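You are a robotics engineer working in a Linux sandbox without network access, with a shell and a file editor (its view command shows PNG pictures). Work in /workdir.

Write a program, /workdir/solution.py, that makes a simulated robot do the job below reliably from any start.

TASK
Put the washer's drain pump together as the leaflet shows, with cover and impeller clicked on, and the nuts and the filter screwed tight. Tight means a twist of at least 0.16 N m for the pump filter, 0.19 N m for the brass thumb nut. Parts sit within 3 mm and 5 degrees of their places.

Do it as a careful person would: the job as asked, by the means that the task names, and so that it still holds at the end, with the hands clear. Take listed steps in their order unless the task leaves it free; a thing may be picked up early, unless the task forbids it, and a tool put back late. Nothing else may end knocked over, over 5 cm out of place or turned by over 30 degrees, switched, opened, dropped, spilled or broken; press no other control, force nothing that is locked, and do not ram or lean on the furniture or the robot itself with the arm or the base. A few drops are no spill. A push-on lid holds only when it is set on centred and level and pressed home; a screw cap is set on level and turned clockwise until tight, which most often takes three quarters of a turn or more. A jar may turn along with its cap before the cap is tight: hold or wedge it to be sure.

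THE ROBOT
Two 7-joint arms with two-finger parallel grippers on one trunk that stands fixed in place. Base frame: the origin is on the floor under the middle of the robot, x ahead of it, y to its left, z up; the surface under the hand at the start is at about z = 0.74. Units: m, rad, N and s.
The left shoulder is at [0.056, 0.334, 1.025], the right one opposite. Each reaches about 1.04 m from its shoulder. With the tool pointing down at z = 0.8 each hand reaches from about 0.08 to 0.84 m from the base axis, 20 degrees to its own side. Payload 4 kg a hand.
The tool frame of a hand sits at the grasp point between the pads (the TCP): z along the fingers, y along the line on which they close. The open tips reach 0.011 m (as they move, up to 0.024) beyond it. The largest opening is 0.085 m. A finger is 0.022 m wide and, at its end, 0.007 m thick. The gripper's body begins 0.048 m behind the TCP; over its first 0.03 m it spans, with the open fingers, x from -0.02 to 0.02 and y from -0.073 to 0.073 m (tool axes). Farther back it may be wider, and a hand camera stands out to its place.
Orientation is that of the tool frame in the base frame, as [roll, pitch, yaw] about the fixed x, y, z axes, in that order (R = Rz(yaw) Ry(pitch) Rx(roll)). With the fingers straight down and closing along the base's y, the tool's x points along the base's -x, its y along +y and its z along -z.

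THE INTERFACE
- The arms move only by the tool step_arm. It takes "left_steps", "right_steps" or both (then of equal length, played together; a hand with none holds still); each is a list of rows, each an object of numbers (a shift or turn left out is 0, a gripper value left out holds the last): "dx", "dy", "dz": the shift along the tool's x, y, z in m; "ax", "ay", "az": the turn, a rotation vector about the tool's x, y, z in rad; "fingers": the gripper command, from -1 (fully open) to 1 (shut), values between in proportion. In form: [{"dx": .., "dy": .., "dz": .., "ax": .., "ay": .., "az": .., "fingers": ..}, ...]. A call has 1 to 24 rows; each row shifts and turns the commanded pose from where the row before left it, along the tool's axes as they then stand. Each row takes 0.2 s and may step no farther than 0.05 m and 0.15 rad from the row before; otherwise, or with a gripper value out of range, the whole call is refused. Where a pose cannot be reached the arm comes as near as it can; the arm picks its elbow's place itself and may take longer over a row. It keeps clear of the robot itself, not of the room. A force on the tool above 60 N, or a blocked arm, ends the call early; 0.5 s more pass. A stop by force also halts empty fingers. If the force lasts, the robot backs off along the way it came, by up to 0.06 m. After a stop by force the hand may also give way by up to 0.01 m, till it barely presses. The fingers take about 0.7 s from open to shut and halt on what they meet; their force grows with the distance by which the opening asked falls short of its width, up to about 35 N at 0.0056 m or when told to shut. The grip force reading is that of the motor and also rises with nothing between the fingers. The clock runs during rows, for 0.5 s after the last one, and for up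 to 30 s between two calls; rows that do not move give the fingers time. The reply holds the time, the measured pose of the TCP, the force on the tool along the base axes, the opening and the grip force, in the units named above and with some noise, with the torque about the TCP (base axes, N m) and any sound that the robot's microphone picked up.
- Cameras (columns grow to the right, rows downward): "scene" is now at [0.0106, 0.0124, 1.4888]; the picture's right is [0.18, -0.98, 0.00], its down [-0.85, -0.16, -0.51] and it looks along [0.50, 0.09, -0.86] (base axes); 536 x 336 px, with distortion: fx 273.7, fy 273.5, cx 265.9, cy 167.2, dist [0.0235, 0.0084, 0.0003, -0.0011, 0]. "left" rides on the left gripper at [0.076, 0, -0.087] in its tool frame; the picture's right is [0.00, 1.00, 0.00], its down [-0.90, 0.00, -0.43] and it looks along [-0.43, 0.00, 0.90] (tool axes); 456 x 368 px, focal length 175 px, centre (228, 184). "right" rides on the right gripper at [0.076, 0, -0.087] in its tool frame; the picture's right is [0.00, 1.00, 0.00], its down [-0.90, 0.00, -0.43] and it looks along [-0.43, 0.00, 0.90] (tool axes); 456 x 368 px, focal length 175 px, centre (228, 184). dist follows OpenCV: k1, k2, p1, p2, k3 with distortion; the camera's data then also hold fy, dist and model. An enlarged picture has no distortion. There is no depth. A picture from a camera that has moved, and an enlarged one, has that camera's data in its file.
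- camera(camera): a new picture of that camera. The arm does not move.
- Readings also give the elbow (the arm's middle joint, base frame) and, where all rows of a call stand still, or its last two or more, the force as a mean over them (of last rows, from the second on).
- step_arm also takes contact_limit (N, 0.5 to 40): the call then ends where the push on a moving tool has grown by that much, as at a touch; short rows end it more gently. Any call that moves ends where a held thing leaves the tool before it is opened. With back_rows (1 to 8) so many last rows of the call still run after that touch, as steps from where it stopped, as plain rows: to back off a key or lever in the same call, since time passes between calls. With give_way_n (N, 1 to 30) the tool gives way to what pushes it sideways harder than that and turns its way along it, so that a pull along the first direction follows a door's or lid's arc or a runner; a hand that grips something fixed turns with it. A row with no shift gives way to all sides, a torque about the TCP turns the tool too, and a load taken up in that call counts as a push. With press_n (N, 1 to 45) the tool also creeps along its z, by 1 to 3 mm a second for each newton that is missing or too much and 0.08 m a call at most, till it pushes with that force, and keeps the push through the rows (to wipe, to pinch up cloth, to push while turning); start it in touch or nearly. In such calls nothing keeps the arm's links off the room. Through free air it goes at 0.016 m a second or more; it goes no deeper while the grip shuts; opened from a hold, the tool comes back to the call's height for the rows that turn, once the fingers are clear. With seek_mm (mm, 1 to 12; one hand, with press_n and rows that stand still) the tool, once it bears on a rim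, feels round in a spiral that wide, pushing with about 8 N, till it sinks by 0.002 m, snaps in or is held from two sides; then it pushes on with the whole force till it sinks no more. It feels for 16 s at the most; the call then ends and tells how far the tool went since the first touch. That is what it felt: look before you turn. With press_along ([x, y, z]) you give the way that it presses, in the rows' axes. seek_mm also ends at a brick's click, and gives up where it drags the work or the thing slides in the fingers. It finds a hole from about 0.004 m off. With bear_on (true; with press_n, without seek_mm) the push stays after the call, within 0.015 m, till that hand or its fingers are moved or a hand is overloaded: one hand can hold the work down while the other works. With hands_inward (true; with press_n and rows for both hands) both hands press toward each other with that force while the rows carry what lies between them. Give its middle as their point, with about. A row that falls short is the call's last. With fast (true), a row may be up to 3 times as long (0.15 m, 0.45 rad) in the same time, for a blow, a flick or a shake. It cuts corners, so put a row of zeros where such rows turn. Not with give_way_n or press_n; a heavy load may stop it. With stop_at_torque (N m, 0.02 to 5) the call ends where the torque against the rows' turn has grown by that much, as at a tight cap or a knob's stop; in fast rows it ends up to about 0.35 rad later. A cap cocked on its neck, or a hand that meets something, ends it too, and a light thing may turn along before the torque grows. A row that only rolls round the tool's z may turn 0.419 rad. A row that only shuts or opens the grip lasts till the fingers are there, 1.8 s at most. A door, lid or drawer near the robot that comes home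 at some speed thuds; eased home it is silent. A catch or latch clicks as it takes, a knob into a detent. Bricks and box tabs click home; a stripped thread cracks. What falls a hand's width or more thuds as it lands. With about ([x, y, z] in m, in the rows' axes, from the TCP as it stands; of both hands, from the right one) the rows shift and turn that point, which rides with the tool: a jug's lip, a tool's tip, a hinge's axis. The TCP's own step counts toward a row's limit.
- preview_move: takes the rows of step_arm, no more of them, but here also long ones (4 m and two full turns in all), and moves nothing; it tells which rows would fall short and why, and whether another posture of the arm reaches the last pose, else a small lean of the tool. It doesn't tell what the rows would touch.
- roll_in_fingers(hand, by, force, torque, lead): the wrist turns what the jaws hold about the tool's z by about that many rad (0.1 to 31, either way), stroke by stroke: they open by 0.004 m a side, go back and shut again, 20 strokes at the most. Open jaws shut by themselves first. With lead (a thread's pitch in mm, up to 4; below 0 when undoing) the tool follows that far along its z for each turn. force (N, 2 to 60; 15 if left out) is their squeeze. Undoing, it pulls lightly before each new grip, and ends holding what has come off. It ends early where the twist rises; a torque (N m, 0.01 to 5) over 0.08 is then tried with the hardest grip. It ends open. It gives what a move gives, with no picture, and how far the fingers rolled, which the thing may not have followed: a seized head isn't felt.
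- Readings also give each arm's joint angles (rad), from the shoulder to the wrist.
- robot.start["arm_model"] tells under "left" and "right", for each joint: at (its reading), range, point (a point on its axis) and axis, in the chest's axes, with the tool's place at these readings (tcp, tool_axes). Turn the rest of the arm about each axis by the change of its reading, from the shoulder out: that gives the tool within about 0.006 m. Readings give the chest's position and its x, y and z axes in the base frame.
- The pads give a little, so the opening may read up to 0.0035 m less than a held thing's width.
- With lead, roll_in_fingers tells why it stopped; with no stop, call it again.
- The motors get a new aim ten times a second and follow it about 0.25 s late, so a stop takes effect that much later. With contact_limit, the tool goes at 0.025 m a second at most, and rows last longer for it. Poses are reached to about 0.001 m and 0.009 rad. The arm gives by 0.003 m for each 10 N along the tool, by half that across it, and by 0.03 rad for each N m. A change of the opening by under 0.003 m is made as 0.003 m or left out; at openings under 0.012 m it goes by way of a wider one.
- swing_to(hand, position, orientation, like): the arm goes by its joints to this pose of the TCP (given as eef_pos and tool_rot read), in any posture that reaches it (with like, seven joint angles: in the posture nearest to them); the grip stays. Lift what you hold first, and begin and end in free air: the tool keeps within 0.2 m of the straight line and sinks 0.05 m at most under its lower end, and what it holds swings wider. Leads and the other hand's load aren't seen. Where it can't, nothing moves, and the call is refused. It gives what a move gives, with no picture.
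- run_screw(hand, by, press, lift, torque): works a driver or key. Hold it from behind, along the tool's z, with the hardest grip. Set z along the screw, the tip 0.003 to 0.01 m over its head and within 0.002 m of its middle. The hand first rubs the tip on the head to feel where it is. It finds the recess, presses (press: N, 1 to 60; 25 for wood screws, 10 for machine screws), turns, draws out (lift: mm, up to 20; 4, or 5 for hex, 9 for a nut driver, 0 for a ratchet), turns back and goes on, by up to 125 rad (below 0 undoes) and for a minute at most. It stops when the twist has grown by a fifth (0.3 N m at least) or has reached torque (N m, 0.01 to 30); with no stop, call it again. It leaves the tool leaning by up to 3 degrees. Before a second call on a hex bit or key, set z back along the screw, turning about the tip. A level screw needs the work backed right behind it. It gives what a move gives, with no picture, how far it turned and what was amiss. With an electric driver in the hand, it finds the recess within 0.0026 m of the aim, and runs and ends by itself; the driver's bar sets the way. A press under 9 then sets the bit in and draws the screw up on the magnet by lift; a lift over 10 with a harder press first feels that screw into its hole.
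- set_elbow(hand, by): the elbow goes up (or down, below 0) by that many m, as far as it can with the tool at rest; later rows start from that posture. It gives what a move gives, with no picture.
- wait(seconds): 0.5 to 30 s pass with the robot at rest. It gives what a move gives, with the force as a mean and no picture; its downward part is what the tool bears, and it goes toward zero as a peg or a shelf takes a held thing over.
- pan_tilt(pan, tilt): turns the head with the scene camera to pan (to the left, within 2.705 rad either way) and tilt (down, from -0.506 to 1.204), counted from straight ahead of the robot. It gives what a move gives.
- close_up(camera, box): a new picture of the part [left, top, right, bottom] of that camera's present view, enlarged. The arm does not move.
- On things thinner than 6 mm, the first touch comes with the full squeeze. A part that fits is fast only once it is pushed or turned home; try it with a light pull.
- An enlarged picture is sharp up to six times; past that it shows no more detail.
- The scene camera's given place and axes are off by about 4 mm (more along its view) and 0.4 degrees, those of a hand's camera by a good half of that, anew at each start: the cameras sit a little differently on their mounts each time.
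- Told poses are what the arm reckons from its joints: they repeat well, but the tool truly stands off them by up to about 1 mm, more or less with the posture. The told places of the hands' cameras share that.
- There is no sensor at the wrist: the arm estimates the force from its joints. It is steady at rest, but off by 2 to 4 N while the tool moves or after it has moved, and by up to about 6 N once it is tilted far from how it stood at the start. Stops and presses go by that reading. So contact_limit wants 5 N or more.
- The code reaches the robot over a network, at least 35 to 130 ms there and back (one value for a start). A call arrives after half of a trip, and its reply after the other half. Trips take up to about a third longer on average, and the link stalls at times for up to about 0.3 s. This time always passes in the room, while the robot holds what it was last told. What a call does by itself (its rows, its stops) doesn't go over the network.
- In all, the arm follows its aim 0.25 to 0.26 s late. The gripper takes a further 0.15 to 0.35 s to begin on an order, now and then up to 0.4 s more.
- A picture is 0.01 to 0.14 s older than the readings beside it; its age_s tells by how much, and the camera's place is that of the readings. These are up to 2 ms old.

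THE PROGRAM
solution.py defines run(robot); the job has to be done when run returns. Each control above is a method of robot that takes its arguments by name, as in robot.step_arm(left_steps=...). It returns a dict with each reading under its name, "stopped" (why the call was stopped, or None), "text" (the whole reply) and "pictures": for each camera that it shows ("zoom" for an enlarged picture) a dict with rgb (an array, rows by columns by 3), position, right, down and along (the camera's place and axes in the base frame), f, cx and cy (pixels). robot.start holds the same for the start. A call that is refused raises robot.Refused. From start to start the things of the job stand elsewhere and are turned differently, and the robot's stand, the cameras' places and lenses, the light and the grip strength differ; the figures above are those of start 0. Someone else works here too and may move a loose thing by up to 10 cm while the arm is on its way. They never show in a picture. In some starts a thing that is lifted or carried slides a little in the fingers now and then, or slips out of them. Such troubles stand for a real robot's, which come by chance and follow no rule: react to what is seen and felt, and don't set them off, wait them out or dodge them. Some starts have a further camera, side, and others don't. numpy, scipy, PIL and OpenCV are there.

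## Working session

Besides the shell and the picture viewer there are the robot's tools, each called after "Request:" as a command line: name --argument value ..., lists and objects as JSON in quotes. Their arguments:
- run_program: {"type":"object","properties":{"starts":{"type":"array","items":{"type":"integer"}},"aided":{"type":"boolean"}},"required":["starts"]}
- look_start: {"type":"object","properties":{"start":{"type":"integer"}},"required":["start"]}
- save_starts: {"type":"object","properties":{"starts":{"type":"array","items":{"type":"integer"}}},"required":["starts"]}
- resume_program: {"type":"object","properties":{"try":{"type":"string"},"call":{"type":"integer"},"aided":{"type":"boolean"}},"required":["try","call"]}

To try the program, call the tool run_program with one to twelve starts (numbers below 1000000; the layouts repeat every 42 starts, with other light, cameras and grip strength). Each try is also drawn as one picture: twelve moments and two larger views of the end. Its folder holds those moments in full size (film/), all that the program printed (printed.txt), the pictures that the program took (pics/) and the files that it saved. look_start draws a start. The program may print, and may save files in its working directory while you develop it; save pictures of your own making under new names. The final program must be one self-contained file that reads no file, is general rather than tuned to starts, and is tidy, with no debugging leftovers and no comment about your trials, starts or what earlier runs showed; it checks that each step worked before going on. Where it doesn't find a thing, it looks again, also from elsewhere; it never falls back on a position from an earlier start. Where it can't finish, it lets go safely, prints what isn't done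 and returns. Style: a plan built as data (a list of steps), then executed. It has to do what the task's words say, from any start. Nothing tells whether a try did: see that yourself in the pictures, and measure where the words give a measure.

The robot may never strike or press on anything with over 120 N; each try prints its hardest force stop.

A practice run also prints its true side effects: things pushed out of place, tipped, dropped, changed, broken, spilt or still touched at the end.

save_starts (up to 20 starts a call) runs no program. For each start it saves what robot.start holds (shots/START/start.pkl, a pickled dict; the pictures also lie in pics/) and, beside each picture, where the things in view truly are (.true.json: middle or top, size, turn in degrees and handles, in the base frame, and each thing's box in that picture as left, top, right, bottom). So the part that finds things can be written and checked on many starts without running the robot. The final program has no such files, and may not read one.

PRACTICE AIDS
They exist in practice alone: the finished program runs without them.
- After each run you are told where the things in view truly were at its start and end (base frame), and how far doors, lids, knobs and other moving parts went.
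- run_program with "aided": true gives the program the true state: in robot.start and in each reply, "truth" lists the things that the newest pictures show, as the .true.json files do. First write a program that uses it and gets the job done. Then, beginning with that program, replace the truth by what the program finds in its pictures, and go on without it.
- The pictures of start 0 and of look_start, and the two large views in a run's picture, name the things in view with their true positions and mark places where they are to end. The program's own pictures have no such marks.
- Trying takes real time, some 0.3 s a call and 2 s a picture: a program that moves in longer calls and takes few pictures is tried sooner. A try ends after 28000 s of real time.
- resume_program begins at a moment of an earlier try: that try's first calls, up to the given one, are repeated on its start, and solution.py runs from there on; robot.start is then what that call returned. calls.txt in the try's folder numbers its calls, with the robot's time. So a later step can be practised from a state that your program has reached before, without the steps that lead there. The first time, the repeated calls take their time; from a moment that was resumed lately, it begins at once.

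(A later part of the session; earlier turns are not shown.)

Request:
run_program --starts '[1,2]'

```text
start 1: the program crashed; ended at 7 s after 1 calls; force stops 0; side effects: none; picture: runs/015_start1/film.png
truly, at the start (base frame, m): magnet rotor middle [0.403, 0.325, 0.767], turned -40.0 degrees; shaft guide middle [0.483, 0.268, 0.748], turned 151.0 degrees; seal ring middle [0.454, 0.184, 0.744], turned 112.0 degrees; pump housing middle [0.682, -0.103, 0.776], turned 91.0 degrees; coil cover middle [0.411, 0.088, 0.751], turned 120.0 degrees; impeller middle [0.628, 0.233, 0.748], turned -118.0 degrees; pump filter middle [0.457, -0.029, 0.766], turned 54.0 degrees; brass thumb nut middle [0.769, -0.24, 0.747], turned -149.0 degrees; brass thumb nut middle [0.484, 0.099, 0.747], turned 97.0 degrees
truly, at the end (base frame, m): magnet rotor middle [0.403, 0.325, 0.767], turned -40.0 degrees; shaft guide middle [0.483, 0.268, 0.748], turned 151.0 degrees; seal ring middle [0.454, 0.184, 0.744], turned 112.0 degrees; pump housing middle [0.682, -0.103, 0.776], turned 91.0 degrees; coil cover middle [0.411, 0.088, 0.751], turned 120.0 degrees; impeller middle [0.628, 0.233, 0.748], turned -118.0 degrees; pump filter middle [0.457, -0.029, 0.766], turned 54.0 degrees; brass thumb nut middle [0.769, -0.24, 0.747], turned -149.0 degrees; brass thumb nut middle [0.484, 0.099, 0.747], turned 97.0 degrees
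Traceback (most recent call last):
  File "solution.py", line 1177, in run
    for hand in bench.hands: bench.wake(hand)
                             ~~~~~~~~~~^^^^^^
  File "solution.py", line 749, in wake
    hand.read(self.robot.swing_to(hand=hand.side, position=list(goal[:3, 3] / 1000), orientation=list(angles),
              ~~~~~~~~~~~~~~~~~~~^^^^^^^^^^^^^^^^^^^^^^^^^^^^^^^^^^^^^^^^^^^^^^^^^^^^^^^^^^^^^^^^^^^^^^^^^^^^^
  File "solution.py", line 1121, in call
    L(f"#{_N['calls']} t{r['t']:.0f} {name[:5]} {side[0]} n{len(rows)} {o or ''} p{p} h{np.degrees(np.arctan2(R[1,0],R[0,0])):.0f} f{np.array(r[side+'_contact_force'])} tz{r[side+'_torque'][2]:.3f} g{r[side+'_finger_gap']*1000:.1f}/{r[side+'_gripper_force']:.0f} {_extra(r)[:260]}")
    ~^^^^^^^^^^^^^^^^^^^^^^^^^^^^^^^^^^^^^^^^^^^^^^^^^^^^^^^^^^^^^^^^^^^^^^^^^^^^^^^^^^^^^^^^^^^^^^^^^^^^^^^^^^^^^^^^^^^^^^^^^^^^^^^^^^^^^^^^^^^^^^^^^^^^^^^^^^^^^^^^^^^^^^^^^^^^^^^^^^^^^^^^^^^^^^^^^^^^^^^^^^^^^^^^^^^^^^^^^^^^^^^^^^^^^^^^^^^^^^^^^^^^^^^^^^^^^^^^^^^^^^^^^^^^^^^^^^^^^
  File "solution.py", line 1128, in L
    print(*a, file=_LOG[0], flush=True)
    ~~~~~^^^^^^^^^^^^^^^^^^^^^^^^^^^^^^
TypeError: print() got an unexpected keyword argument 'file'

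start 2: the program crashed; ended at 8 s after 1 calls; force stops 0; side effects: none; picture: runs/015_start2/film.png
truly, at the start (base frame, m): magnet rotor middle [0.615, 0.171, 0.767], turned 29.0 degrees; shaft guide middle [0.762, -0.011, 0.748], turned -157.0 degrees; seal ring middle [0.486, 0.102, 0.744], turned -139.0 degrees; pump housing middle [0.559, -0.31, 0.776], turned -109.0 degrees; coil cover middle [0.735, 0.207, 0.751], turned -115.0 degrees; impeller middle [0.775, 0.07, 0.748], turned 33.0 degrees; pump filter middle [0.51, -0.084, 0.766], turned 54.0 degrees; brass thumb nut middle [0.616, 0.123, 0.747], turned -5.0 degrees; brass thumb nut middle [0.73, -0.172, 0.747], turned -158.0 degrees
truly, at the end (base frame, m): magnet rotor middle [0.615, 0.171, 0.767], turned 29.0 degrees; shaft guide middle [0.762, -0.011, 0.748], turned -157.0 degrees; seal ring middle [0.486, 0.102, 0.744], turned -139.0 degrees; pump housing middle [0.559, -0.31, 0.776], turned -109.0 degrees; coil cover middle [0.735, 0.207, 0.751], turned -115.0 degrees; impeller middle [0.775, 0.07, 0.748], turned 33.0 degrees; pump filter middle [0.51, -0.084, 0.766], turned 54.0 degrees; brass thumb nut middle [0.616, 0.123, 0.747], turned -5.0 degrees; brass thumb nut middle [0.73, -0.172, 0.747], turned -158.0 degrees
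Traceback (most recent call last):
  File "solution.py", line 1177, in run
    for hand in bench.hands: bench.wake(hand)
                             ~~~~~~~~~~^^^^^^
  File "solution.py", line 749, in wake
    hand.read(self.robot.swing_to(hand=hand.side, position=list(goal[:3, 3] / 1000), orientation=list(angles),
              ~~~~~~~~~~~~~~~~~~~^^^^^^^^^^^^^^^^^^^^^^^^^^^^^^^^^^^^^^^^^^^^^^^^^^^^^^^^^^^^^^^^^^^^^^^^^^^^^
  File "solution.py", line 1121, in call
    L(f"#{_N['calls']} t{r['t']:.0f} {name[:5]} {side[0]} n{len(rows)} {o or ''} p{p} h{np.degrees(np.arctan2(R[1,0],R[0,0])):.0f} f{np.array(r[side+'_contact_force'])} tz{r[side+'_torque'][2]:.3f} g{r[side+'_finger_gap']*1000:.1f}/{r[side+'_gripper_force']:.0f} {_extra(r)[:260]}")
    ~^^^^^^^^^^^^^^^^^^^^^^^^^^^^^^^^^^^^^^^^^^^^^^^^^^^^^^^^^^^^^^^^^^^^^^^^^^^^^^^^^^^^^^^^^^^^^^^^^^^^^^^^^^^^^^^^^^^^^^^^^^^^^^^^^^^^^^^^^^^^^^^^^^^^^^^^^^^^^^^^^^^^^^^^^^^^^^^^^^^^^^^^^^^^^^^^^^^^^^^^^^^^^^^^^^^^^^^^^^^^^^^^^^^^^^^^^^^^^^^^^^^^^^^^^^^^^^^^^^^^^^^^^^^^^^^^^^^^^
  File "solution.py", line 1128, in L
    print(*a, file=_LOG[0], flush=True)
    ~~~~~^^^^^^^^^^^^^^^^^^^^^^^^^^^^^^
TypeError: print() got an unexpected keyword argument 'file'
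```

```bash
cd /workdir/dev; ls -la; wc -l *.py
```

```text
total 156
drwxr-xr-x 2 agent agent  4096 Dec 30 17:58 .
drwxr-xr-x 8 agent agent  4096 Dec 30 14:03 ..
-rw-r--r-- 1 agent agent  4935 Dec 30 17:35 _state.py
-rw-r--r-- 1 agent agent  5092 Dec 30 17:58 bench.py
-rwxr-xr-x 1 agent agent   445 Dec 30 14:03 build.sh
-rw-r--r-- 1 agent agent  4467 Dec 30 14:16 debug.py
-rw-r--r-- 1 agent agent   471 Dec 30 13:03 e1.py
-rw-r--r-- 1 agent agent  1032 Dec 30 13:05 e2.py
-rw-r--r-- 1 agent agent  1612 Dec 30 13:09 e3.py
-rw-r--r-- 1 agent agent  2061 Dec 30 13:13 e4.py
-rw-r--r-- 1 agent agent   983 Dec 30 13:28 e5.py
-rw-r--r-- 1 agent agent  1014 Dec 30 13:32 e6.py
-rw-r--r-- 1 agent agent   222 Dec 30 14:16 ed.py
-rw-r--r-- 1 agent agent  2790 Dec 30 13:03 explib.py
-rw-r--r-- 1 agent agent  8147 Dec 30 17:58 hand.py
-rw-r--r-- 1 agent agent   143 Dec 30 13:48 head.py
-rw-r--r-- 1 agent agent 13789 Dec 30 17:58 job.py
-rw-r--r-- 1 agent agent  6609 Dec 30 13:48 meas.py
-rw-r--r-- 1 agent agent   641 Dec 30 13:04 mont.py
-rw-r--r-- 1 agent agent  2063 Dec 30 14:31 off.py
-rwxr-xr-x 1 agent agent   239 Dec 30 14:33 res.sh
-rw-r--r-- 1 agent agent  6013 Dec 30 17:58 shapes.py
-rw-r--r-- 1 agent agent  4669 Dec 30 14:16 sight.py
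-rw-r--r-- 1 agent agent 13205 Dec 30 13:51 vis.py
-rw-r--r-- 1 agent agent  1105 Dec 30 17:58 x1.py
-rw-r--r-- 1 agent agent  1065 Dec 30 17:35 x2.py
    1 _state.py
  113 bench.py
   65 debug.py
   13 e1.py
   26 e2.py
   31 e3.py
   35 e4.py
   24 e5.py
   16 e6.py
    7 ed.py
   59 explib.py
  172 hand.py
    7 head.py
  316 job.py
  115 meas.py
   13 mont.py
   38 off.py
  118 shapes.py
   92 sight.py
  276 vis.py
   26 x1.py
   19 x2.py
 1582 total
```

```bash
cd /workdir/dev; cat head.py vis.py
```

```text
from dataclasses import dataclass
from functools import lru_cache

import cv2
import numpy as np
from scipy.spatial.transform import Rotation

X, Y, Z = np.eye(3)


def unit(v):
    v = np.asarray(v, float)
    return v / np.maximum(np.linalg.norm(v, axis=-1, keepdims=True), 1e-12)


def frame(position=(0, 0, 0), turn=(0, 0, 0)):
    """A 4 x 4 pose from a position and a rotation vector or matrix."""
    pose = np.eye(4)
    turn = np.asarray(turn, float)
    pose[:3, :3] = turn if turn.ndim == 2 else Rotation.from_rotvec(turn).as_matrix()
    pose[:3, 3] = position
    return pose


def inv(pose):
    return frame(-pose[:3, :3].T @ pose[:3, 3], pose[:3, :3].T)


def carry(pose, points):
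    return np.asarray(points, float) @ pose[:3, :3].T + pose[:3, 3]


def rotvec(pose):
    return Rotation.from_matrix(pose[:3, :3]).as_rotvec()


def slab(start, way, low, high):
    way = np.where(np.abs(way) < 1e-9, 1e-9, way)
    a, b = (low - start) / way, (high - start) / way
    return np.minimum(a, b), np.maximum(a, b)


class Box:
    def __init__(self, x, y, z, bevel=0.0, at=None):
        self.low, self.high = np.array([x, y, z], float).T
        self.bevel, self.at = bevel, np.eye(4) if at is None else at

    def edges(self, eye, pitch):
        """Points of the edges, each with its tangent and the normals of its two faces."""
        low, high = self.low + self.bevel, self.high - self.bevel
        for i in range(3):
            j, k = (i + 1) % 3, (i + 2) % 3
            count = max(1, int((high[i] - low[i]) / pitch + 0.31))
            for sj in (-1, 1):
                for sk in (-1, 1):
                    points = np.zeros((count, 3))
                    points[:, i] = low[i] + (np.arange(count) + 0.5) / count * (high[i] - low[i])
                    points[:, j] = high[j] if sj > 0 else low[j]
                    points[:, k] = high[k] if sk > 0 else low[k]
                    yield points, np.eye(3)[i], sj * np.eye(3)[j], sk * np.eye(3)[k]

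    def depth(self, start, way):
        """The share of each way that runs inside the solid."""
        rind = 0.15 + 0.35 * self.bevel
        near, far = slab(start, way, self.low + rind, self.high - rind)
        return np.minimum(far.min(1), 1) - np.maximum(near.max(1), 0)

    def distance(self, points):
        out = np.maximum(self.low - points, points - self.high)
        return np.linalg.norm(np.maximum(out, 0), axis=1) + np.minimum(out.max(1), 0)


class Tube:
    def __init__(self, radius, z, bevel=0.0, bore=0.0, at=None):
        self.radius, self.z, self.bore = radius, z, bore
        self.bevel, self.at = bevel, np.eye(4) if at is None else at

    def edges(self, eye, pitch):
        low, high = self.z[0] + self.bevel, self.z[1] - self.bevel
        for radius, side in ((self.radius - self.bevel, 1), (self.bore + self.bevel, -1))[:2 if self.bore else 1]:
            count = max(16, int(2 * np.pi * radius / pitch + 0.31))
            angle = np.arange(count) * 2 * np.pi / count
            out = np.column_stack([np.cos(angle), np.sin(angle), 0 * angle])
            for height, face in ((low, -Z), (high, Z)):
                yield radius * out + height * Z, np.cross(Z, out), side * out, face
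        count = max(1, int((high - low) / pitch + 0.31))
        heights = low + (np.arange(count) + 0.5) / count * (high - low)
        spread = np.arccos(min(1.0, self.radius / max(np.hypot(*eye[:2]), 1e-6)))
        for side in (-1, 1):
            angle = np.arctan2(eye[1], eye[0]) + side * spread
            out = np.array([np.cos(angle), np.sin(angle), 0])
            across = np.cross(Z, out) * 0.01
            yield (self.radius - self.bevel) * out + heights[:, None] * Z, Z, out + across, out - across

    def depth(self, start, way):
        rind = 0.15 + 0.35 * self.bevel
        a = np.maximum((way[:, :2] ** 2).sum(1), 1e-12)
        middle = -(start[:, :2] * way[:, :2]).sum(1) / a
        miss = (start[:, :2] ** 2).sum(1) - a * middle ** 2
        near, far = np.clip(slab(start[:, 2], way[:, 2], self.z[0] + rind, self.z[1] - rind), 0, 1)

        def within(radius):
            half = np.sqrt(np.maximum(radius ** 2 - miss, 0) / a)
            return np.maximum(np.minimum(far, middle + half) - np.maximum(near, middle - half), 0)
        return within(self.radius - rind) - (within(self.bore + rind) if self.bore else 0)

    def distance(self, points):
        out = np.column_stack([np.hypot(points[:, 0], points[:, 1]) - self.radius,
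                               np.maximum(self.z[0] - points[:, 2], points[:, 2] - self.z[1])])
        return np.linalg.norm(np.maximum(out, 0), axis=1) + np.minimum(out.max(1), 0)


@lru_cache(maxsize=400)
def skin(solids):
    """Points along all edges of the solids."""
    eyes = [1000 * way for way in (X, Y, -X, -Y)]
    return np.concatenate([carry(solid.at, edge[0]) for solid in solids
                           for eye in eyes[:4 if isinstance(solid, Tube) else 1] for edge in solid.edges(eye, 5.0)])


def outline(solids, eye, pitch):
    """Edge points seen from eye, their tangents, and their kinds: 0 turned away, 1 crease, 2 contour."""
    found = []
    for solid in solids:
        local = carry(inv(solid.at), eye)
        rows = [np.broadcast_arrays(*edge) for edge in solid.edges(local, pitch)]
        points, tangents, one, two = (np.concatenate(column) for column in zip(*rows))
        sight = unit(local - points - solid.bevel * unit(one + two))
        a, b = (one * sight).sum(1, keepdims=True), (two * sight).sum(1, keepdims=True)
        contour = a * b < 0
        points = points + solid.bevel * unit(np.where(contour, np.abs(b) * one + np.abs(a) * two, one + two))
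        found.append((carry(solid.at, points), tangents @ solid.at[:3, :3].T,
                      np.where(contour, 2, a > 0).ravel()))
    return [np.concatenate(column) for column in zip(*found)]


def hidden(points, eye, bodies):
    """Which points are covered by the bodies, given as (solids, pose)."""
    covered = np.zeros(len(points), bool)
    way = eye - points
    for solids, pose in bodies:
        for solid in solids:
            back = inv(pose @ solid.at)
            covered |= solid.depth(carry(back, points), way @ back[:3, :3].T) > 1e-4
    return covered


class View:
    """A picture with the pose of its camera."""

    def __init__(self, picture, correction=np.eye(4), covers=()):
        self.covers = covers
        axes = np.column_stack([picture[name] for name in ("right", "down", "along")])
        self.told = frame(1000 * np.asarray(picture["position"]), Rotation.from_matrix(axes).as_matrix())
        self.pose = self.told @ correction
        self.f, self.centre = picture["f"], np.array([picture["cx"], picture["cy"]]) - 0.5
        self.rgb = np.asarray(picture["rgb"], np.float32)
        self.size = np.array(self.rgb.shape[1::-1])
        self.soft = cv2.GaussianBlur(16 * np.sqrt(self.rgb + 6), (0, 0), 0.8)

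    @property
    def eye(self):
        return self.pose[:3, 3]

    def project(self, points):
        local = (np.asarray(points) - self.eye) @ self.pose[:3, :3]
        return self.f * local[..., :2] / np.maximum(local[..., 2:], 1) + self.centre

    def on_level(self, pixels, height):
        """Where the rays through the pixels meet a level plane."""
        flat = (np.asarray(pixels, float) - self.centre) / self.f
        way = np.concatenate([flat, np.ones_like(flat[..., :1])], -1) @ self.pose[:3, :3].T
        return self.eye + way * (height - self.eye[2]) / np.minimum(way[..., 2:], -1e-3)

    def shows(self, pixels, margin=3):
        return ((pixels > margin) & (pixels < self.size - 1 - margin)).all(-1)

    def sample(self, image, pixels):
        pixels = pixels.astype(np.float32)
        return cv2.remap(image, pixels[..., 0], pixels[..., 1], cv2.INTER_LINEAR, borderMode=cv2.BORDER_REPLICATE)

    def normals(self, points, tangents):
        along = unit(self.project(points + 0.1 * tangents) - self.project(points))
        return np.column_stack([-along[:, 1], along[:, 0]])

    def steps(self, pixels, normals, reach):
        """The colour steps within reach along each normal: their offsets and strengths (0 to 1)."""
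        offsets = np.arange(-reach - 2, reach + 3)
        along = np.column_stack([normals[:, 1], -normals[:, 0]])
        lines = pixels[:, None] + offsets[:, None] * normals[:, None]
        colour = sum(self.sample(self.soft, lines + shift * along[:, None]) for shift in (-1.5, 0, 1.5)) / 3
        slope = np.linalg.norm(colour[:, 2:] - colour[:, :-2], axis=2) / 2
        before, here, after = slope[:, :-2], slope[:, 1:-1], slope[:, 2:]
        peak = (here > before) & (here >= after) & self.shows(lines[:, 2:-2], 1)
        where = offsets[2:-2] + np.where(peak, (after - before) / np.maximum(4 * here - 2 * before - 2 * after, 1e-6), 0)
        return where, peak * here ** 2 / (here ** 2 + 6.0 ** 2)

    def grain(self, blur):
        """How strongly, and in which direction, edges run at each pixel (doubled angle, two channels)."""
        gx, gy = (cv2.Sobel(self.soft, cv2.CV_32F, 1 - i, i, scale=0.125) for i in (0, 1))
        xx, xy, yy = (gx * gx).sum(2), (gx * gy).sum(2), (gy * gy).sum(2)
        field = np.dstack([xx - yy, 2 * xy]) / (xx + yy + 6.0 ** 2)[..., None]
        return cv2.GaussianBlur(field, (0, 0), blur) * max(1.0, 0.7 * blur)

    def scale_at(self, point):
        """Pixels to the millimetre at a point."""
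        return self.f / max((point - self.eye) @ self.pose[:3, 2], 1.0)


class Wire:
    """Straight edges, given by their ends, that cover nothing."""
    bevel, at = 0.0, np.eye(4)

    def __init__(self, *lines):
        self.lines = np.array(lines, float)

    def edges(self, eye, pitch):
        for start, end in self.lines:
            count = max(2, int(np.linalg.norm(end - start) / pitch + 0.31))
            yield start + (np.arange(count)[:, None] + 0.5) / count * (end - start), unit(end - start), Z, -Z

    def depth(self, start, way):
        return np.zeros(len(start))


def seen_edges(solids, pose, view, others, pitch):
    """The edge points that the view should show, their tangents and their weights."""
    points, tangents, kinds = outline(solids, carry(inv(pose), view.eye), pitch)
    points = carry(pose, points)
    keep = (kinds > 0) & view.shows(view.project(points))
    keep[keep] = ~hidden(points[keep], view.eye, [(solids, pose), *view.covers, *others])
    return points[keep], tangents[keep] @ pose[:3, :3].T, np.where(kinds[keep] == 2, 1.0, 0.3)


def search(solids, poses, shifts, view, step, others=()):
    """Of all poses, each moved by all shifts, the one that lies best on the picture's edges."""
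    field = view.grain(max(0.6, 0.6 * step * view.scale_at(poses[0][:3, 3])))
    best = (-np.inf, poses[0])
    for pose in poses:
        points, tangents, weights = seen_edges(solids, pose, view, others, max(1.5, step))
        if len(points) < 10:
            continue
        nx, ny = view.normals(points, tangents).T
        wanted = np.column_stack([nx * nx - ny * ny, 2 * nx * ny]) * weights[:, None] / weights.sum()
        scores = (view.sample(field, view.project(points + shifts[:, None])) * wanted).sum((1, 2))
        if scores.max() > best[0]:
            best = (scores.max(), frame(shifts[scores.argmax()]) @ pose)
    return best[1]


def fit(solids, pose, views, pivot, slack, others=(), reach=2.0):
    """Pull a model onto the edges of the views, starting within about reach of them.

    slack tells how far it may shift along and turn about the axes of pivot.
    Returns the pose and the share of the model's edges that the pictures show.
    """
    change, stiffness = np.zeros(6), np.diag(1 / np.square(slack))
    now, share = pose, 0.0
    for width in reach * np.array([1, 0.7, 0.5, 0.35, 0.25, 0.15, 0.1, 0, 0]):
        normal, pull, met, total = stiffness.copy(), -stiffness @ change, 0.0, 1e-9
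        for view in views:
            scale = view.scale_at(now[:3, 3])
            points, tangents, weights = seen_edges(solids, now, view, others, max(0.8, 4 / scale))
            if len(points) < 10:
                continue
            pixels, normals = view.project(points), view.normals(points, tangents)
            sigma = max(width * scale, 0.2 * scale, 0.8)
            offsets, strength = view.steps(pixels, normals, int(3 * sigma) + 1)
            belief = strength * np.exp(-0.5 * (offsets / sigma) ** 2)
            sure = belief.sum(1)
            error = (belief * offsets).sum(1) / np.maximum(sure, 1e-9)
            motions = [np.broadcast_to(axis, points.shape) for axis in pivot[:3, :3].T]
            motions += [np.cross(axis, points - pivot[:3, 3]) for axis in pivot[:3, :3].T]
            slopes = np.column_stack([((view.project(points + 1e-4 * motion) - pixels) * normals).sum(1) / 1e-4
                                      for motion in motions])
            trust = weights * sure / (sure + 0.15) * 12 / weights.sum() / max(0.12 * scale, 0.3) ** 2
            normal += slopes.T @ (slopes * trust[:, None])
            pull += slopes.T @ (error * trust)
            met += (weights * np.minimum(2 * belief.max(1), 1)).sum()
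            total += weights.sum()
        change += np.linalg.solve(normal, pull)
        now, share = pivot @ frame(change[:3], change[3:]) @ inv(pivot) @ pose, met / total
    return now, share
```

```bash
cd /workdir/dev; cat shapes.py sight.py
```

```text
TABLE = 740.0
STUD_Y = 67.0
COIL_X = -55.9
WIDEST = 85.0                       # the opening of the fingers
SAG = 0.55                          # how far a press leaves the arm's aim past the tool, for each newton
WRIST = 310.0                       # from the TCP back to the wrist
SHORTEST, LONGEST = 300.0, 722.0    # from the shoulder to the wrist
MOST_ROLL = np.radians(135)         # of the hand, either way from pointing its camera outward


def both_sides(make):
    return [solid for side in (1, -1) for solid in make(side)]


def span(side, near, far):
    return sorted((side * near, side * far))


@dataclass(frozen=True, eq=False)
class Kind:
    """What a thing looks like. Its origin is the middle of its underside, its axes are the pump's."""
    name: str
    solids: list
    folds: int      # how often it looks the same in a full turn; 0 if it is round
    tint: tuple     # log brightness, log red to green, log blue to green, against the table
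    spread: tuple   # how far these vary
    patch: tuple    # inner and outer radius and height of the patch that has this tint
    radius: float
    grip: tuple = ()    # width, height of the middle of the hold, and how far the tips reach past that
    squeeze: float = WIDEST     # how much narrower than the part the fingers are told to close
    holds: tuple = ()   # the turns about z at which the fingers may close, if not at any
    rests: tuple = (np.eye(4),)


# The pump body: x points away from the coil, y along the studs, z through the well.
BODY = Kind("pump body", [
    Box((-84.6, 44.6), (-79.4, 79.4), (0, 17.6), 0.7),
    Box((-73.9, -37.4), (-27, 27), (17.6, 25.7), 0.5),
    Box((-69.6, -42.2), (-20.8, 20.8), (24, 43.7), 1.5),
    Tube(20, (17.6, 54), bore=11.4),
    Tube(33.8, (53.9, 59.7), 0.4, bore=17.5),
    Tube(22.3, (59, 63.6), 0.4, bore=17.5),
] + both_sides(lambda side: [
    Box((-33.8, 17.9), span(side, 19.1, 33), (17.6, 45.7), 0.2),
    Box((-10.5, 10.5), span(side, 30, 77.4), (54, 59.7), 1.0),
    Tube(8.6, (17.6, 55), at=frame((0, side * STUD_Y, 0))),
    Tube(8.8, (59, 68.2), 0.4, at=frame((0, side * STUD_Y, 0))),
    Tube(2.7, (67.5, 89.3), 0.7, at=frame((0, side * STUD_Y, 0))),
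]), 1, (-0.3, 0.28, -0.16), (0.6, 0.09, 0.09), (35, 85, 18), 95)

COVER = Kind("coil cover", [Box((-17.25, 17.25), (-24.25, 24.25), (0, 21.9), 0.5)],
             2, (-0.5, -0.4, 0.68), (0.7, 0.25, 0.25), (0, 18, 15), 30, (49, 14, 8), holds=(0, 180))

ROTOR = Kind("magnet rotor", [Tube(9.9, (0, 23.7), 0.6), Tube(2.95, (23, 54), 0.6)],
             0, (-1.1, 0.07, 0.14), (0.4, 0.12, 0.12), (0, 9, 14), 14, (6, 48, 7))

GUIDE = Kind("shaft guide", [Tube(15.95, (0, 5.55), 0.4, bore=3.4), Tube(8.4, (4.4, 15.8), 0.4, bore=3.4)],
             0, (0.12, 0.1, 0.14), (0.2, 0.07, 0.07), (0, 15, 6), 17, (17, 13, 2.5))

IMPELLER = Kind("impeller", [Tube(7.5, (0, 16.1), 0.3), Box((-18.8, 18.8), (-1.45, 1.45), (0, 14.8), 0.3),
                             Box((-1.45, 1.45), (-18.8, 18.8), (0, 14.8), 0.3)],
                4, (-1.1, 1.25, 0.1), (0.7, 0.35, 0.18), (0, 10, 11), 19, (27, 9, 6), holds=(45, 135, 225, 315))

RING = Kind("seal ring", [Tube(28.8, (0, 8), 0.3, bore=23.2)],
            0, (-0.6, 0.8, -0.38), (0.6, 0.3, 0.22), (23, 29, 6), 30, (58, 5, 3), squeeze=6)

HOUSING = Kind("pump housing", [
    Tube(27.9, (0, 71.1), 0.5, bore=22.9),
    Tube(10.5, (26, 45.6), 0.5, at=frame((0, -7.5, 19.9), -np.pi / 2 * Y)),
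    Tube(16.9, (23.5, 45.7), 0.5, at=frame((0, 0, 40.4), np.pi / 2 * Y)),
] + both_sides(lambda side: [
    Box((-10.8, 10.8), span(side, 24, 77.9), (0, 5), 0.3),
    Tube(3.15, (4.95, 5.05), at=frame((0, side * STUD_Y, 0))),
]), 1, (-0.3, 0.07, 0.15), (0.7, 0.07, 0.08), (0, 34, 36), 60, (56, 65, 6.5))

NUT = Kind("brass thumb nut", [Tube(12, (3.8, 13.5), 0.3, bore=3.8), Tube(9.1, (0, 5), 0.3)],
           0, (-0.4, 0.36, -0.9), (0.8, 0.22, 0.35), (0, 11, 11), 13, (24.6, 9, 6))

# The filter lies on the rims of its cage and its cap, with its grip at any angle.
FILTER = Kind("pump filter", [Tube(19.65, (0, 35.8), 0.3), Tube(21.95, (34.6, 47.3), 0.5),
                              Tube(28.7, (46, 51.8), 0.7), Box((-24.6, 24.6), (-5.9, 5.9), (50, 69.6), 1.5)],
              2, (-0.7, -0.7, 0.13), (0.8, 0.3, 0.12), (0, 24, 26), 42, (57.8, 49.2, 10),
              rests=tuple(frame((-35, 0, 19.4), np.radians(79) * Y) @ frame(turn=roll * Z)
                    for roll in np.radians(range(0, 180, 30))))

# The edges of the open finger pads, in the tool frame.
PADS = both_sides(lambda side: [Wire(
    [(-10.1, side * 42.55, -16), (-10.1, side * 42.55, 5)], [(-5, side * 42.55, 11), (7, side * 42.55, 11)],
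    [(11.9, side * 44, -25), (11.9, side * 44, 4)], [(11.9, side * 49.1, -25), (11.9, side * 49.1, 4)],
    [(10.8, side * 43.5, 9), (10.8, side * 48, 9)])])


def tip_reach(gap):
    """How far the finger tips stand beyond the TCP."""
    return np.sqrt(57.5 ** 2 - (gap / 2 - 5.6) ** 2) - 33.2


@lru_cache(maxsize=None)
def gripper(gap):
    """The hand in its tool frame."""
    half, tip = gap / 2, tip_reach(gap)
    swing = np.arcsin((half - 5.6) / 57.5) - np.arcsin(37 / 57.5)
    knuckle = (30.6, -83.5) + 31.7 * np.array([np.cos(swing + 0.12), -np.sin(swing + 0.12)])

    def bar(side, start, end, width):
        way = np.subtract(end, start) * (side, 1)
        at = frame((0, side * start[0], start[1]), np.arctan2(way[1], way[0]) * X)
        return Box((-width / 2, width / 2), (-3, np.linalg.norm(way) + 3), (-6, 6), at=at)
    return both_sides(lambda side: [
        Box((-7, 7), span(side, half, half + 7.5), (tip - 5, tip)),
        Box((-11, 11), span(side, half, half + 7.5), (tip - 37.5, tip - 2)),
        bar(side, (half + 7, tip - 22), (half + 25.5, tip - 51), 22),
        bar(side, (half + 25.5, tip - 51), knuckle, 22),
        bar(side, (13.2, -77.5), (half + 7.5, tip - 44.5), 39),
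    ]) + [Box((-20, 20), (-38, 38), (-90, -62)), Box((-60, 38), (-43, 43), (-130, -74)), Tube(47, (-330, -120))]


CAMERA = Box((38, 100), (-28, 28), (-130, -70))
CELL = 2.0
GRID = np.stack(np.meshgrid(np.arange(240, 880, CELL), np.arange(-640, 640, CELL), indexing="ij"), -1)


def silhouette(view, bodies):
    """The pixels that the bodies cover."""
    mask = np.zeros(view.rgb.shape[:2], np.uint8)
    for solids, pose in bodies:
        for solid in solids:
            points = carry(pose, skin((solid,)))
            points = points[(points - view.eye) @ view.pose[:3, 2] > 10]
            if len(points) > 2:
                cv2.fillConvexPoly(mask, cv2.convexHull(view.project(points).round().astype(np.int32)), 1)
    return cv2.dilate(mask, np.ones((3, 3))) > 0


def tints(view):
    """Each pixel's brightness and colour against those of the table around it, and how like the table it is."""
    red, green, blue = np.log(cv2.GaussianBlur(view.rgb, (0, 0), 0.7) + 8).transpose(2, 0, 1)
    tint = np.dstack([green, red - green, blue - green])
    table = (red < green) & (blue < green - 0.02) & (green > np.median(green) - 0.7)
    if table.mean() < 0.05:
        return tint * 0, np.zeros(green.shape, np.float32)
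    relative = tint - np.median(tint[table], axis=0)
    for _ in range(2):
        weight = (np.abs(relative) < (0.4, 0.06, 0.07)).all(2).astype(np.float32)[..., None] + 1e-4
        known = np.where(weight > 0.5, tint, tint - relative)
        relative = tint - cv2.blur(known * weight, (91, 91)) / cv2.blur(weight, (91, 91))[..., None]
    return relative, np.exp(-0.5 * ((relative[..., 1:] / 0.06) ** 2).sum(2)).astype(np.float32)


def ring_mean(image, known, inner, outer):
    """The mean of the known values in a ring around each cell of the grid; what is unknown weighs little."""
    steps = np.arange(-int(outer / CELL), int(outer / CELL) + 1) * CELL
    distance = np.hypot(*np.meshgrid(steps, steps))
    kernel = ((distance >= inner) & (distance <= outer)).astype(np.float32)
    kernel /= kernel.sum()
    return cv2.filter2D(image * known, -1, kernel) / np.maximum(cv2.filter2D(known, -1, kernel), 0.6)


def likely_spots(kind, view, bodies):
    """Where on the table the colours of a view suggest such a thing: (score, point), the best first."""
    relative, bare = tints(view)
    likeness = np.exp(-0.5 * (((relative - kind.tint) / kind.spread) ** 2).sum(2)).astype(np.float32) * (1 - bare)
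    inner, outer, height = kind.patch
    pixels = view.project(np.dstack([GRID, np.full(GRID.shape[:2], TABLE + height)]))
    free = (~silhouette(view, [*view.covers, *bodies])).astype(np.float32)
    known = view.sample(free, pixels) * view.shows(pixels, 1).astype(np.float32)
    score = ring_mean(view.sample(likeness, pixels), known, inner, outer)
    score *= ring_mean(view.sample(bare, pixels), known, kind.radius + 5, 1.2 * kind.radius + 14)
    spots = []
    while len(spots) < 3 and score.max() > 0.08:
        best = GRID.reshape(-1, 2)[score.argmax()]
        spots.append((score.max(), np.array([*best, TABLE])))
        score[np.linalg.norm(GRID - best, axis=2) < 2 * outer] = 0
    return spots


def level_shifts(reach, step):
    steps = np.arange(-int(reach / step), int(reach / step) + 1) * step
    return np.array([(x, y, 0) for x in steps for y in steps if np.hypot(x, y) <= reach])


def turns(folds, step):
    """The turns about z that make a thing look different, about step apart."""
    if not folds:
        return [np.eye(4)]
    return [frame(turn=angle * Z) for angle in np.linspace(0, 2 * np.pi / folds, int(2 * np.pi / folds / step), False)]


def fit_level(kind, pose, view, bodies, reach=2.0):
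    """Fit a thing that stands on something level."""
    slack = [10, 10, 0.5, 0.002, 0.002, 0.2 if kind.folds else 1e-4]
    return fit(kind.solids, pose, [view], frame(pose[:3, 3]), slack, bodies, reach)


def recognise(kind, spot, view, bodies):
    """The pose of a thing that rests near a spot, and the share of its edges that the view shows."""
    step = 1 + kind.radius / 30
    upright = len(kind.rests) == 1
    poses = [frame(spot) @ turn @ rest for turn in turns(kind.folds if upright else 1, 3 * step / kind.radius)
             for rest in kind.rests]
    pose = search(kind.solids, poses, level_shifts(10 + 0.45 * kind.radius, step), view, step, bodies)
    return fit_level(kind, pose, view, bodies, 1.5 * step)


def in_sight(kind, pose, view, bodies):
    """The share of a thing's outline that is neither covered nor outside the picture."""
    points, _, kinds = outline(kind.solids, carry(inv(pose), view.eye), 3.0)
    points = carry(pose, points[kinds > 0])
    points = points[~hidden(points, view.eye, [(kind.solids, pose)])]
    return np.mean(view.shows(view.project(points)) & ~hidden(points, view.eye, [*view.covers, *bodies]))
```

```bash
cd /workdir/dev; cat hand.py bench.py
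```

```text
ROW = ("dx", "dy", "dz", "ax", "ay", "az")


class Trouble(Exception):
    """A move or a check went wrong."""


def wrap(angle, period=2 * np.pi):
    return (angle + period / 2) % period - period / 2


def attitude(heading, lean=(0, 0, 0)):
    """The tool pointing down with its camera toward heading, then leant by a rotation vector."""
    return frame(turn=lean) @ frame(turn=heading * Z) @ frame(turn=np.pi * X)


def raised(pose, height):
    return frame(height * Z) @ pose


def rows_through(poses):
    """The rows of step_arm that lead from the first pose through the others."""
    changes = [inv(before) @ after for before, after in zip(poses, poses[1:])]
    return [dict(zip(ROW, map(float, [*change[:3, 3] / 1000, *rotvec(change)])))
            for change in changes]


class Hand:
    """One arm with its gripper and its camera."""

    def __init__(self, robot, side):
        self.robot, self.side = robot, side
        start = robot.start
        self.read(start)
        self.aim, self.snapped = self.pose, False
        self.shoulder = 1000 * np.add(start["chest position"], start["arm_model"][side]["point"][1])
        first = View(start["pictures"][side])
        self.mount, self.correction = inv(self.pose) @ first.told, np.eye(4)
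        self.f, self.size, self.calibrated = first.f, first.size, False

    def read(self, reply):
        position, angles, force, torque, gap = (np.array(reply[f"{self.side}_{name}"]) for name in (
            "eef_pos", "tool_rot", "contact_force", "torque", "finger_gap"))
        self.pose = frame(1000 * position, Rotation.from_euler("xyz", angles).as_matrix())
        self.force, self.torque, self.gap = force, torque, 1000 * float(gap)
        return reply

    def step(self, rows, **options):
        """Play rows. Returns the reply of the last call, which tells why it stopped, if it did."""
        for first in range(0, len(rows), 24):
            try:
                reply = self.read(self.robot.step_arm(**{self.side + "_steps": rows[first:first + 24]}, **options))
            except self.robot.Refused as refusal:
                raise Trouble(f"a move was refused: {refusal}")
            self.snapped |= "snap" in reply["text"]
            if reply["stopped"]:
                break
        if "press_n" in options and "seek_mm" not in options:
            self.aim = raised(self.pose, -SAG * options["press_n"])
        elif reply["stopped"]:
            self.aim = self.pose
        else:
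            for row in rows:
                change = [row.get(name, 0) for name in ROW]
                self.aim = self.aim @ frame(1000 * np.array(change[:3]), change[3:])
        return reply

    def follow(self, stops, stride, **options):
        """Move the aim of the arm along straight lines through the poses."""
        poses = [self.aim]
        for stop in stops:
            poses += self.path(poses[-1], stop, stride)
        return self.step(rows_through(poses), **options)

    def angles(self, pose):
        """The heading and lean of a pose, and the way from the shoulder to the wrist."""
        axis = np.cross(-Z, pose[:3, 2])
        lean = unit(axis) * np.arctan2(np.linalg.norm(axis), -pose[2, 2])
        camera = (frame(turn=-lean) @ pose)[:3, 0]
        arm = carry(pose, -WRIST * Z) - self.shoulder
        outward = np.arctan2(arm[1], arm[0])
        return outward + wrap(np.arctan2(camera[1], camera[0]) - outward), lean, arm

    def strain(self, pose):
        """How near a pose is to the limits of the arm's length and the wrist's roll: 1 at the limit."""
        heading, _, arm = self.angles(pose)
        length = np.linalg.norm(arm)
        return max(abs(heading - np.arctan2(arm[1], arm[0])) / MOST_ROLL, 1 + (length - LONGEST) / 150,
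                   1 + (SHORTEST - length) / 150)

    def path(self, start, end, stride=45.0, turn=0.14):
        """Poses along a straight line, rolling the way that keeps the wrist within its range."""
        (heading, lean, _), (last_heading, last_lean, _) = self.angles(start), self.angles(end)
        way = end[:3, 3] - start[:3, 3]
        angle = abs(last_heading - heading) + np.linalg.norm(last_lean - lean)
        count = int(max(np.linalg.norm(way) / stride, angle / turn)) + 1
        return [frame(start[:3, 3] + share * way) @ attitude(heading + share * (last_heading - heading),
                                                             lean + share * (last_lean - lean))
                for share in np.arange(1, count + 1) / count]

    def can_pass(self, *stops):
        """Whether the arm can follow straight lines through the poses."""
        poses = [self.pose]
        for stop in stops:
            poses += self.path(poses[-1], stop, 400, 1.2)
        try:
            return "every row is in reach" in self.robot.preview_move(**{self.side + "_steps": rows_through(poses)})["text"]
        except self.robot.Refused:
            return False

    def go(self, *stops, stride=45.0):
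        stopped = self.follow(stops, stride)["stopped"]
        if stopped:
            raise Trouble(f"the {self.side} hand was stopped: {stopped}")
        miss = inv(self.aim) @ self.pose
        trust = 0.4 if np.linalg.norm(miss[:3, 3]) < 1.5 else 1.0
        self.aim = self.aim @ frame(trust * miss[:3, 3], trust * rotvec(miss))

    def settle(self, goal):
        """Go to a pose and work off what the joints miss it by."""
        for _ in range(3):
            self.go(goal, stride=15)
            if np.abs(goal[:3, 3] - self.pose[:3, 3]).max() < 0.7:
                break

    def feel(self, goal, force, stride=4.0):
        """Go toward a pose until something pushes back. Returns how far above the pose the tool ends."""
        self.follow([goal], stride, contact_limit=force)
        return self.pose[2, 3] - goal[2, 3]

    def press(self, force, **options):
        """Bear straight down with a force."""
        self.step([{}] * 5, press_n=force, press_along=[float(-share) for share in self.pose[2, :3]], **options)

    def lift(self, height):
        """Go straight up from where the tool is, even if its aim lies deeper."""
        goal = raised(self.pose, height)
        self.go(goal)
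        if np.linalg.norm((goal - self.pose)[:3, 3]) > 2:
            self.go(goal)

    def open(self, gap):
        self.step([{"fingers": float(np.clip(1 - 2 * gap / WIDEST, -1, 1))}])

    def zoom(self, middle, share):
        """A picture of that share of the camera's view, as nearly around a pixel as the view allows."""
        half = self.size / 2 * share
        middle = np.clip(middle, half, self.size - half)
        box = [int(round(edge)) for edge in (*(middle - half), *(middle + half))]
        picture = self.robot.close_up(camera=self.side, box=box)["pictures"]["zoom"]
        return View(picture, self.correction, [(gripper(round(self.gap)), self.pose)])

    def look(self, points):
        """A picture that is enlarged to show just the points."""
        local = carry(inv(self.pose @ self.mount @ self.correction), points)
        pixels = np.clip(self.f * local[:, :2] / np.maximum(local[:, 2:], 1) + self.size / 2, 0, self.size)
        low, high = pixels.min(0), pixels.max(0)
        return self.zoom((low + high) / 2, np.clip(((high - low + 16) / self.size).max(), 1 / 6, 1))

    def overviews(self):
        """Two pictures of what lies ahead of the fingers, whose black would upset the exposure."""
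        return [self.zoom((column, 0), 0.57) for column in (0, self.size[0])]

    def calibrate(self):
        """Find where the camera really sits from how it sees the open pads."""
        view = self.look(carry(self.pose, [(x, y, z) for x in (-14, 16) for y in (-53, 53) for z in (-20, 16)]))
        view.covers = ()
        shifts = np.concatenate([level_shifts(8, 0.7) + depth * Z for depth in np.arange(-9, 10, 1.5)])
        pose = search(PADS, [self.pose], shifts @ view.pose[:3, :3].T, view, 0.8)
        pose, share = fit(PADS, pose, [view], view.pose, [3, 3, 4, 0.001, 0.001, 0.004], reach=1.0)
        if share > 0.8:
            self.correction, self.calibrated = inv(view.told) @ self.pose @ inv(pose) @ view.pose, True
# Where the hands look from, as x and y for the left hand; the right one mirrors them.
LOOKOUTS = [(600, 220), (400, 220), (500, 400), (520, 40), (680, 300), (300, 260)]
LOOKOUT_HEIGHT = 960.0
PARK = (380, 430, 1000)


@dataclass(eq=False)
class Thing:
    kind: Kind
    pose: np.ndarray = None
    seated: bool = False

    def points(self, pose=None):
        return carry(self.pose if pose is None else pose, skin(tuple(self.kind.solids)))


def around(spot, radius, height):
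    return spot + np.array([(x, y, z) for x in (-radius, radius) for y in (-radius, radius) for z in (0, height)])


class Bench:
    """The two hands and what is known of the things before them."""

    def __init__(self, robot, kinds):
        self.robot = robot
        self.hands = [Hand(robot, side) for side in ("left", "right")]
        self.body = Thing(BODY, seated=True)
        self.things = [self.body] + [Thing(kind) for kind in kinds]

    def known(self, *but):
        return [thing for thing in self.things if thing.pose is not None and thing not in but]

    def bodies(self, *but):
        return [(thing.kind.solids, thing.pose) for thing in self.known(*but)]

    def room(self, pose, gap, *but):
        """How far a hand at this pose stays from the table and the things, up to 15 mm."""
        points = carry(pose, skin((*gripper(round(gap)), CAMERA)))
        least = min(15.0, 5 * (points[:, 2].min() - TABLE))
        for thing in self.known(*but):
            own = thing.points()
            near = points[((points > own.min(0) - 15) & (points < own.max(0) + 15)).all(1)]
            for solid in thing.kind.solids if len(near) else ():
                least = min(least, solid.distance(carry(inv(thing.pose @ solid.at), near)).min())
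        # The leaflet leans somewhere behind the pump, so the hand keeps from reaching past its work.
        line = max(self.body.pose[0, 3] + 140, pose[0, 3] + 40)
        return min(least, (line + 0.3 * (points[:, 2] - TABLE) - points[:, 0]).min())

    def above(self, pose, load=None, grip=None):
        """The pose, raised until the hand and its load clear everything."""
        top = max([thing.points()[:, 2].max() for thing in self.known(load)] + [TABLE + 90])
        lowest = carry(pose, skin(tuple(gripper(20))))[:, 2].min()
        if load and grip is not None:
            lowest = min(lowest, load.points(pose @ inv(grip))[:, 2].min())
        return raised(pose, max(0.0, top + 12 - lowest))

    def route(self, start, end, load=None, grip=None):
        return [self.above(start, load, grip), self.above(end, load, grip), end]

    def make_way(self, hand, *goals):
        for other in self.hands:
            if other is not hand and any(np.linalg.norm((other.pose - goal)[:2, 3]) < 430 for goal in goals):
                self.park(other)

    def travel(self, hand, goal, load=None, grip=None):
        """Go up, across and down, once the other hand is out of the way."""
        self.make_way(hand, goal)
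        hand.go(*self.route(hand.pose, goal, load, grip), stride=25 if load else 45)

    def station(self, hand, x, y, z):
        return frame((x, np.sign(hand.shoulder[1]) * y, z)) @ attitude(0)

    def park(self, hand):
        goal = self.station(hand, *PARK)
        if np.linalg.norm(goal[:3, 3] - hand.pose[:3, 3]) > 20:
            hand.go(*self.route(hand.pose, goal))

    def wake(self, hand):
        """Swing an arm into the posture that it works in."""
        goal = self.station(hand, 400, 300, 1000)
        angles = Rotation.from_matrix(goal[:3, :3]).as_euler("xyz")
        hand.read(self.robot.swing_to(hand=hand.side, position=list(goal[:3, 3] / 1000), orientation=list(angles),
                                      like=[0, 0.4, 0, 1.6, 0, 1.2, 0]))
        hand.aim = goal

    def spot(self, hand):
        """Find what is missing in the hand's present view."""
        overviews = hand.overviews()
        for thing in sorted(self.things, key=lambda thing: -thing.kind.radius):
            if thing.pose is not None:
                continue
            kind = thing.kind
            spots = [spot for view in overviews for spot in likely_spots(kind, view, self.bodies())]
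            for score, spot in sorted(spots, key=lambda spot: -spot[0])[:3]:
                if score < 0.22:
                    break
                view = hand.look(around(spot, 1.3 * kind.radius + 12, 2 * kind.patch[2]))
                pose, share = recognise(kind, spot, view, self.bodies())
                if share > 0.65 and in_sight(kind, pose, view, self.bodies()) > 0.75:
                    thing.pose = pose
                    break

    def survey(self):
        """Look from one place after another until everything is found."""
        for x, y in LOOKOUTS:
            for hand in self.hands:
                if len(self.known()) == len(self.things):
                    return
                self.travel(hand, self.station(hand, x, y, LOOKOUT_HEIGHT))
                hand.open(WIDEST)
                if not hand.calibrated:
                    hand.calibrate()
                self.spot(hand)
```

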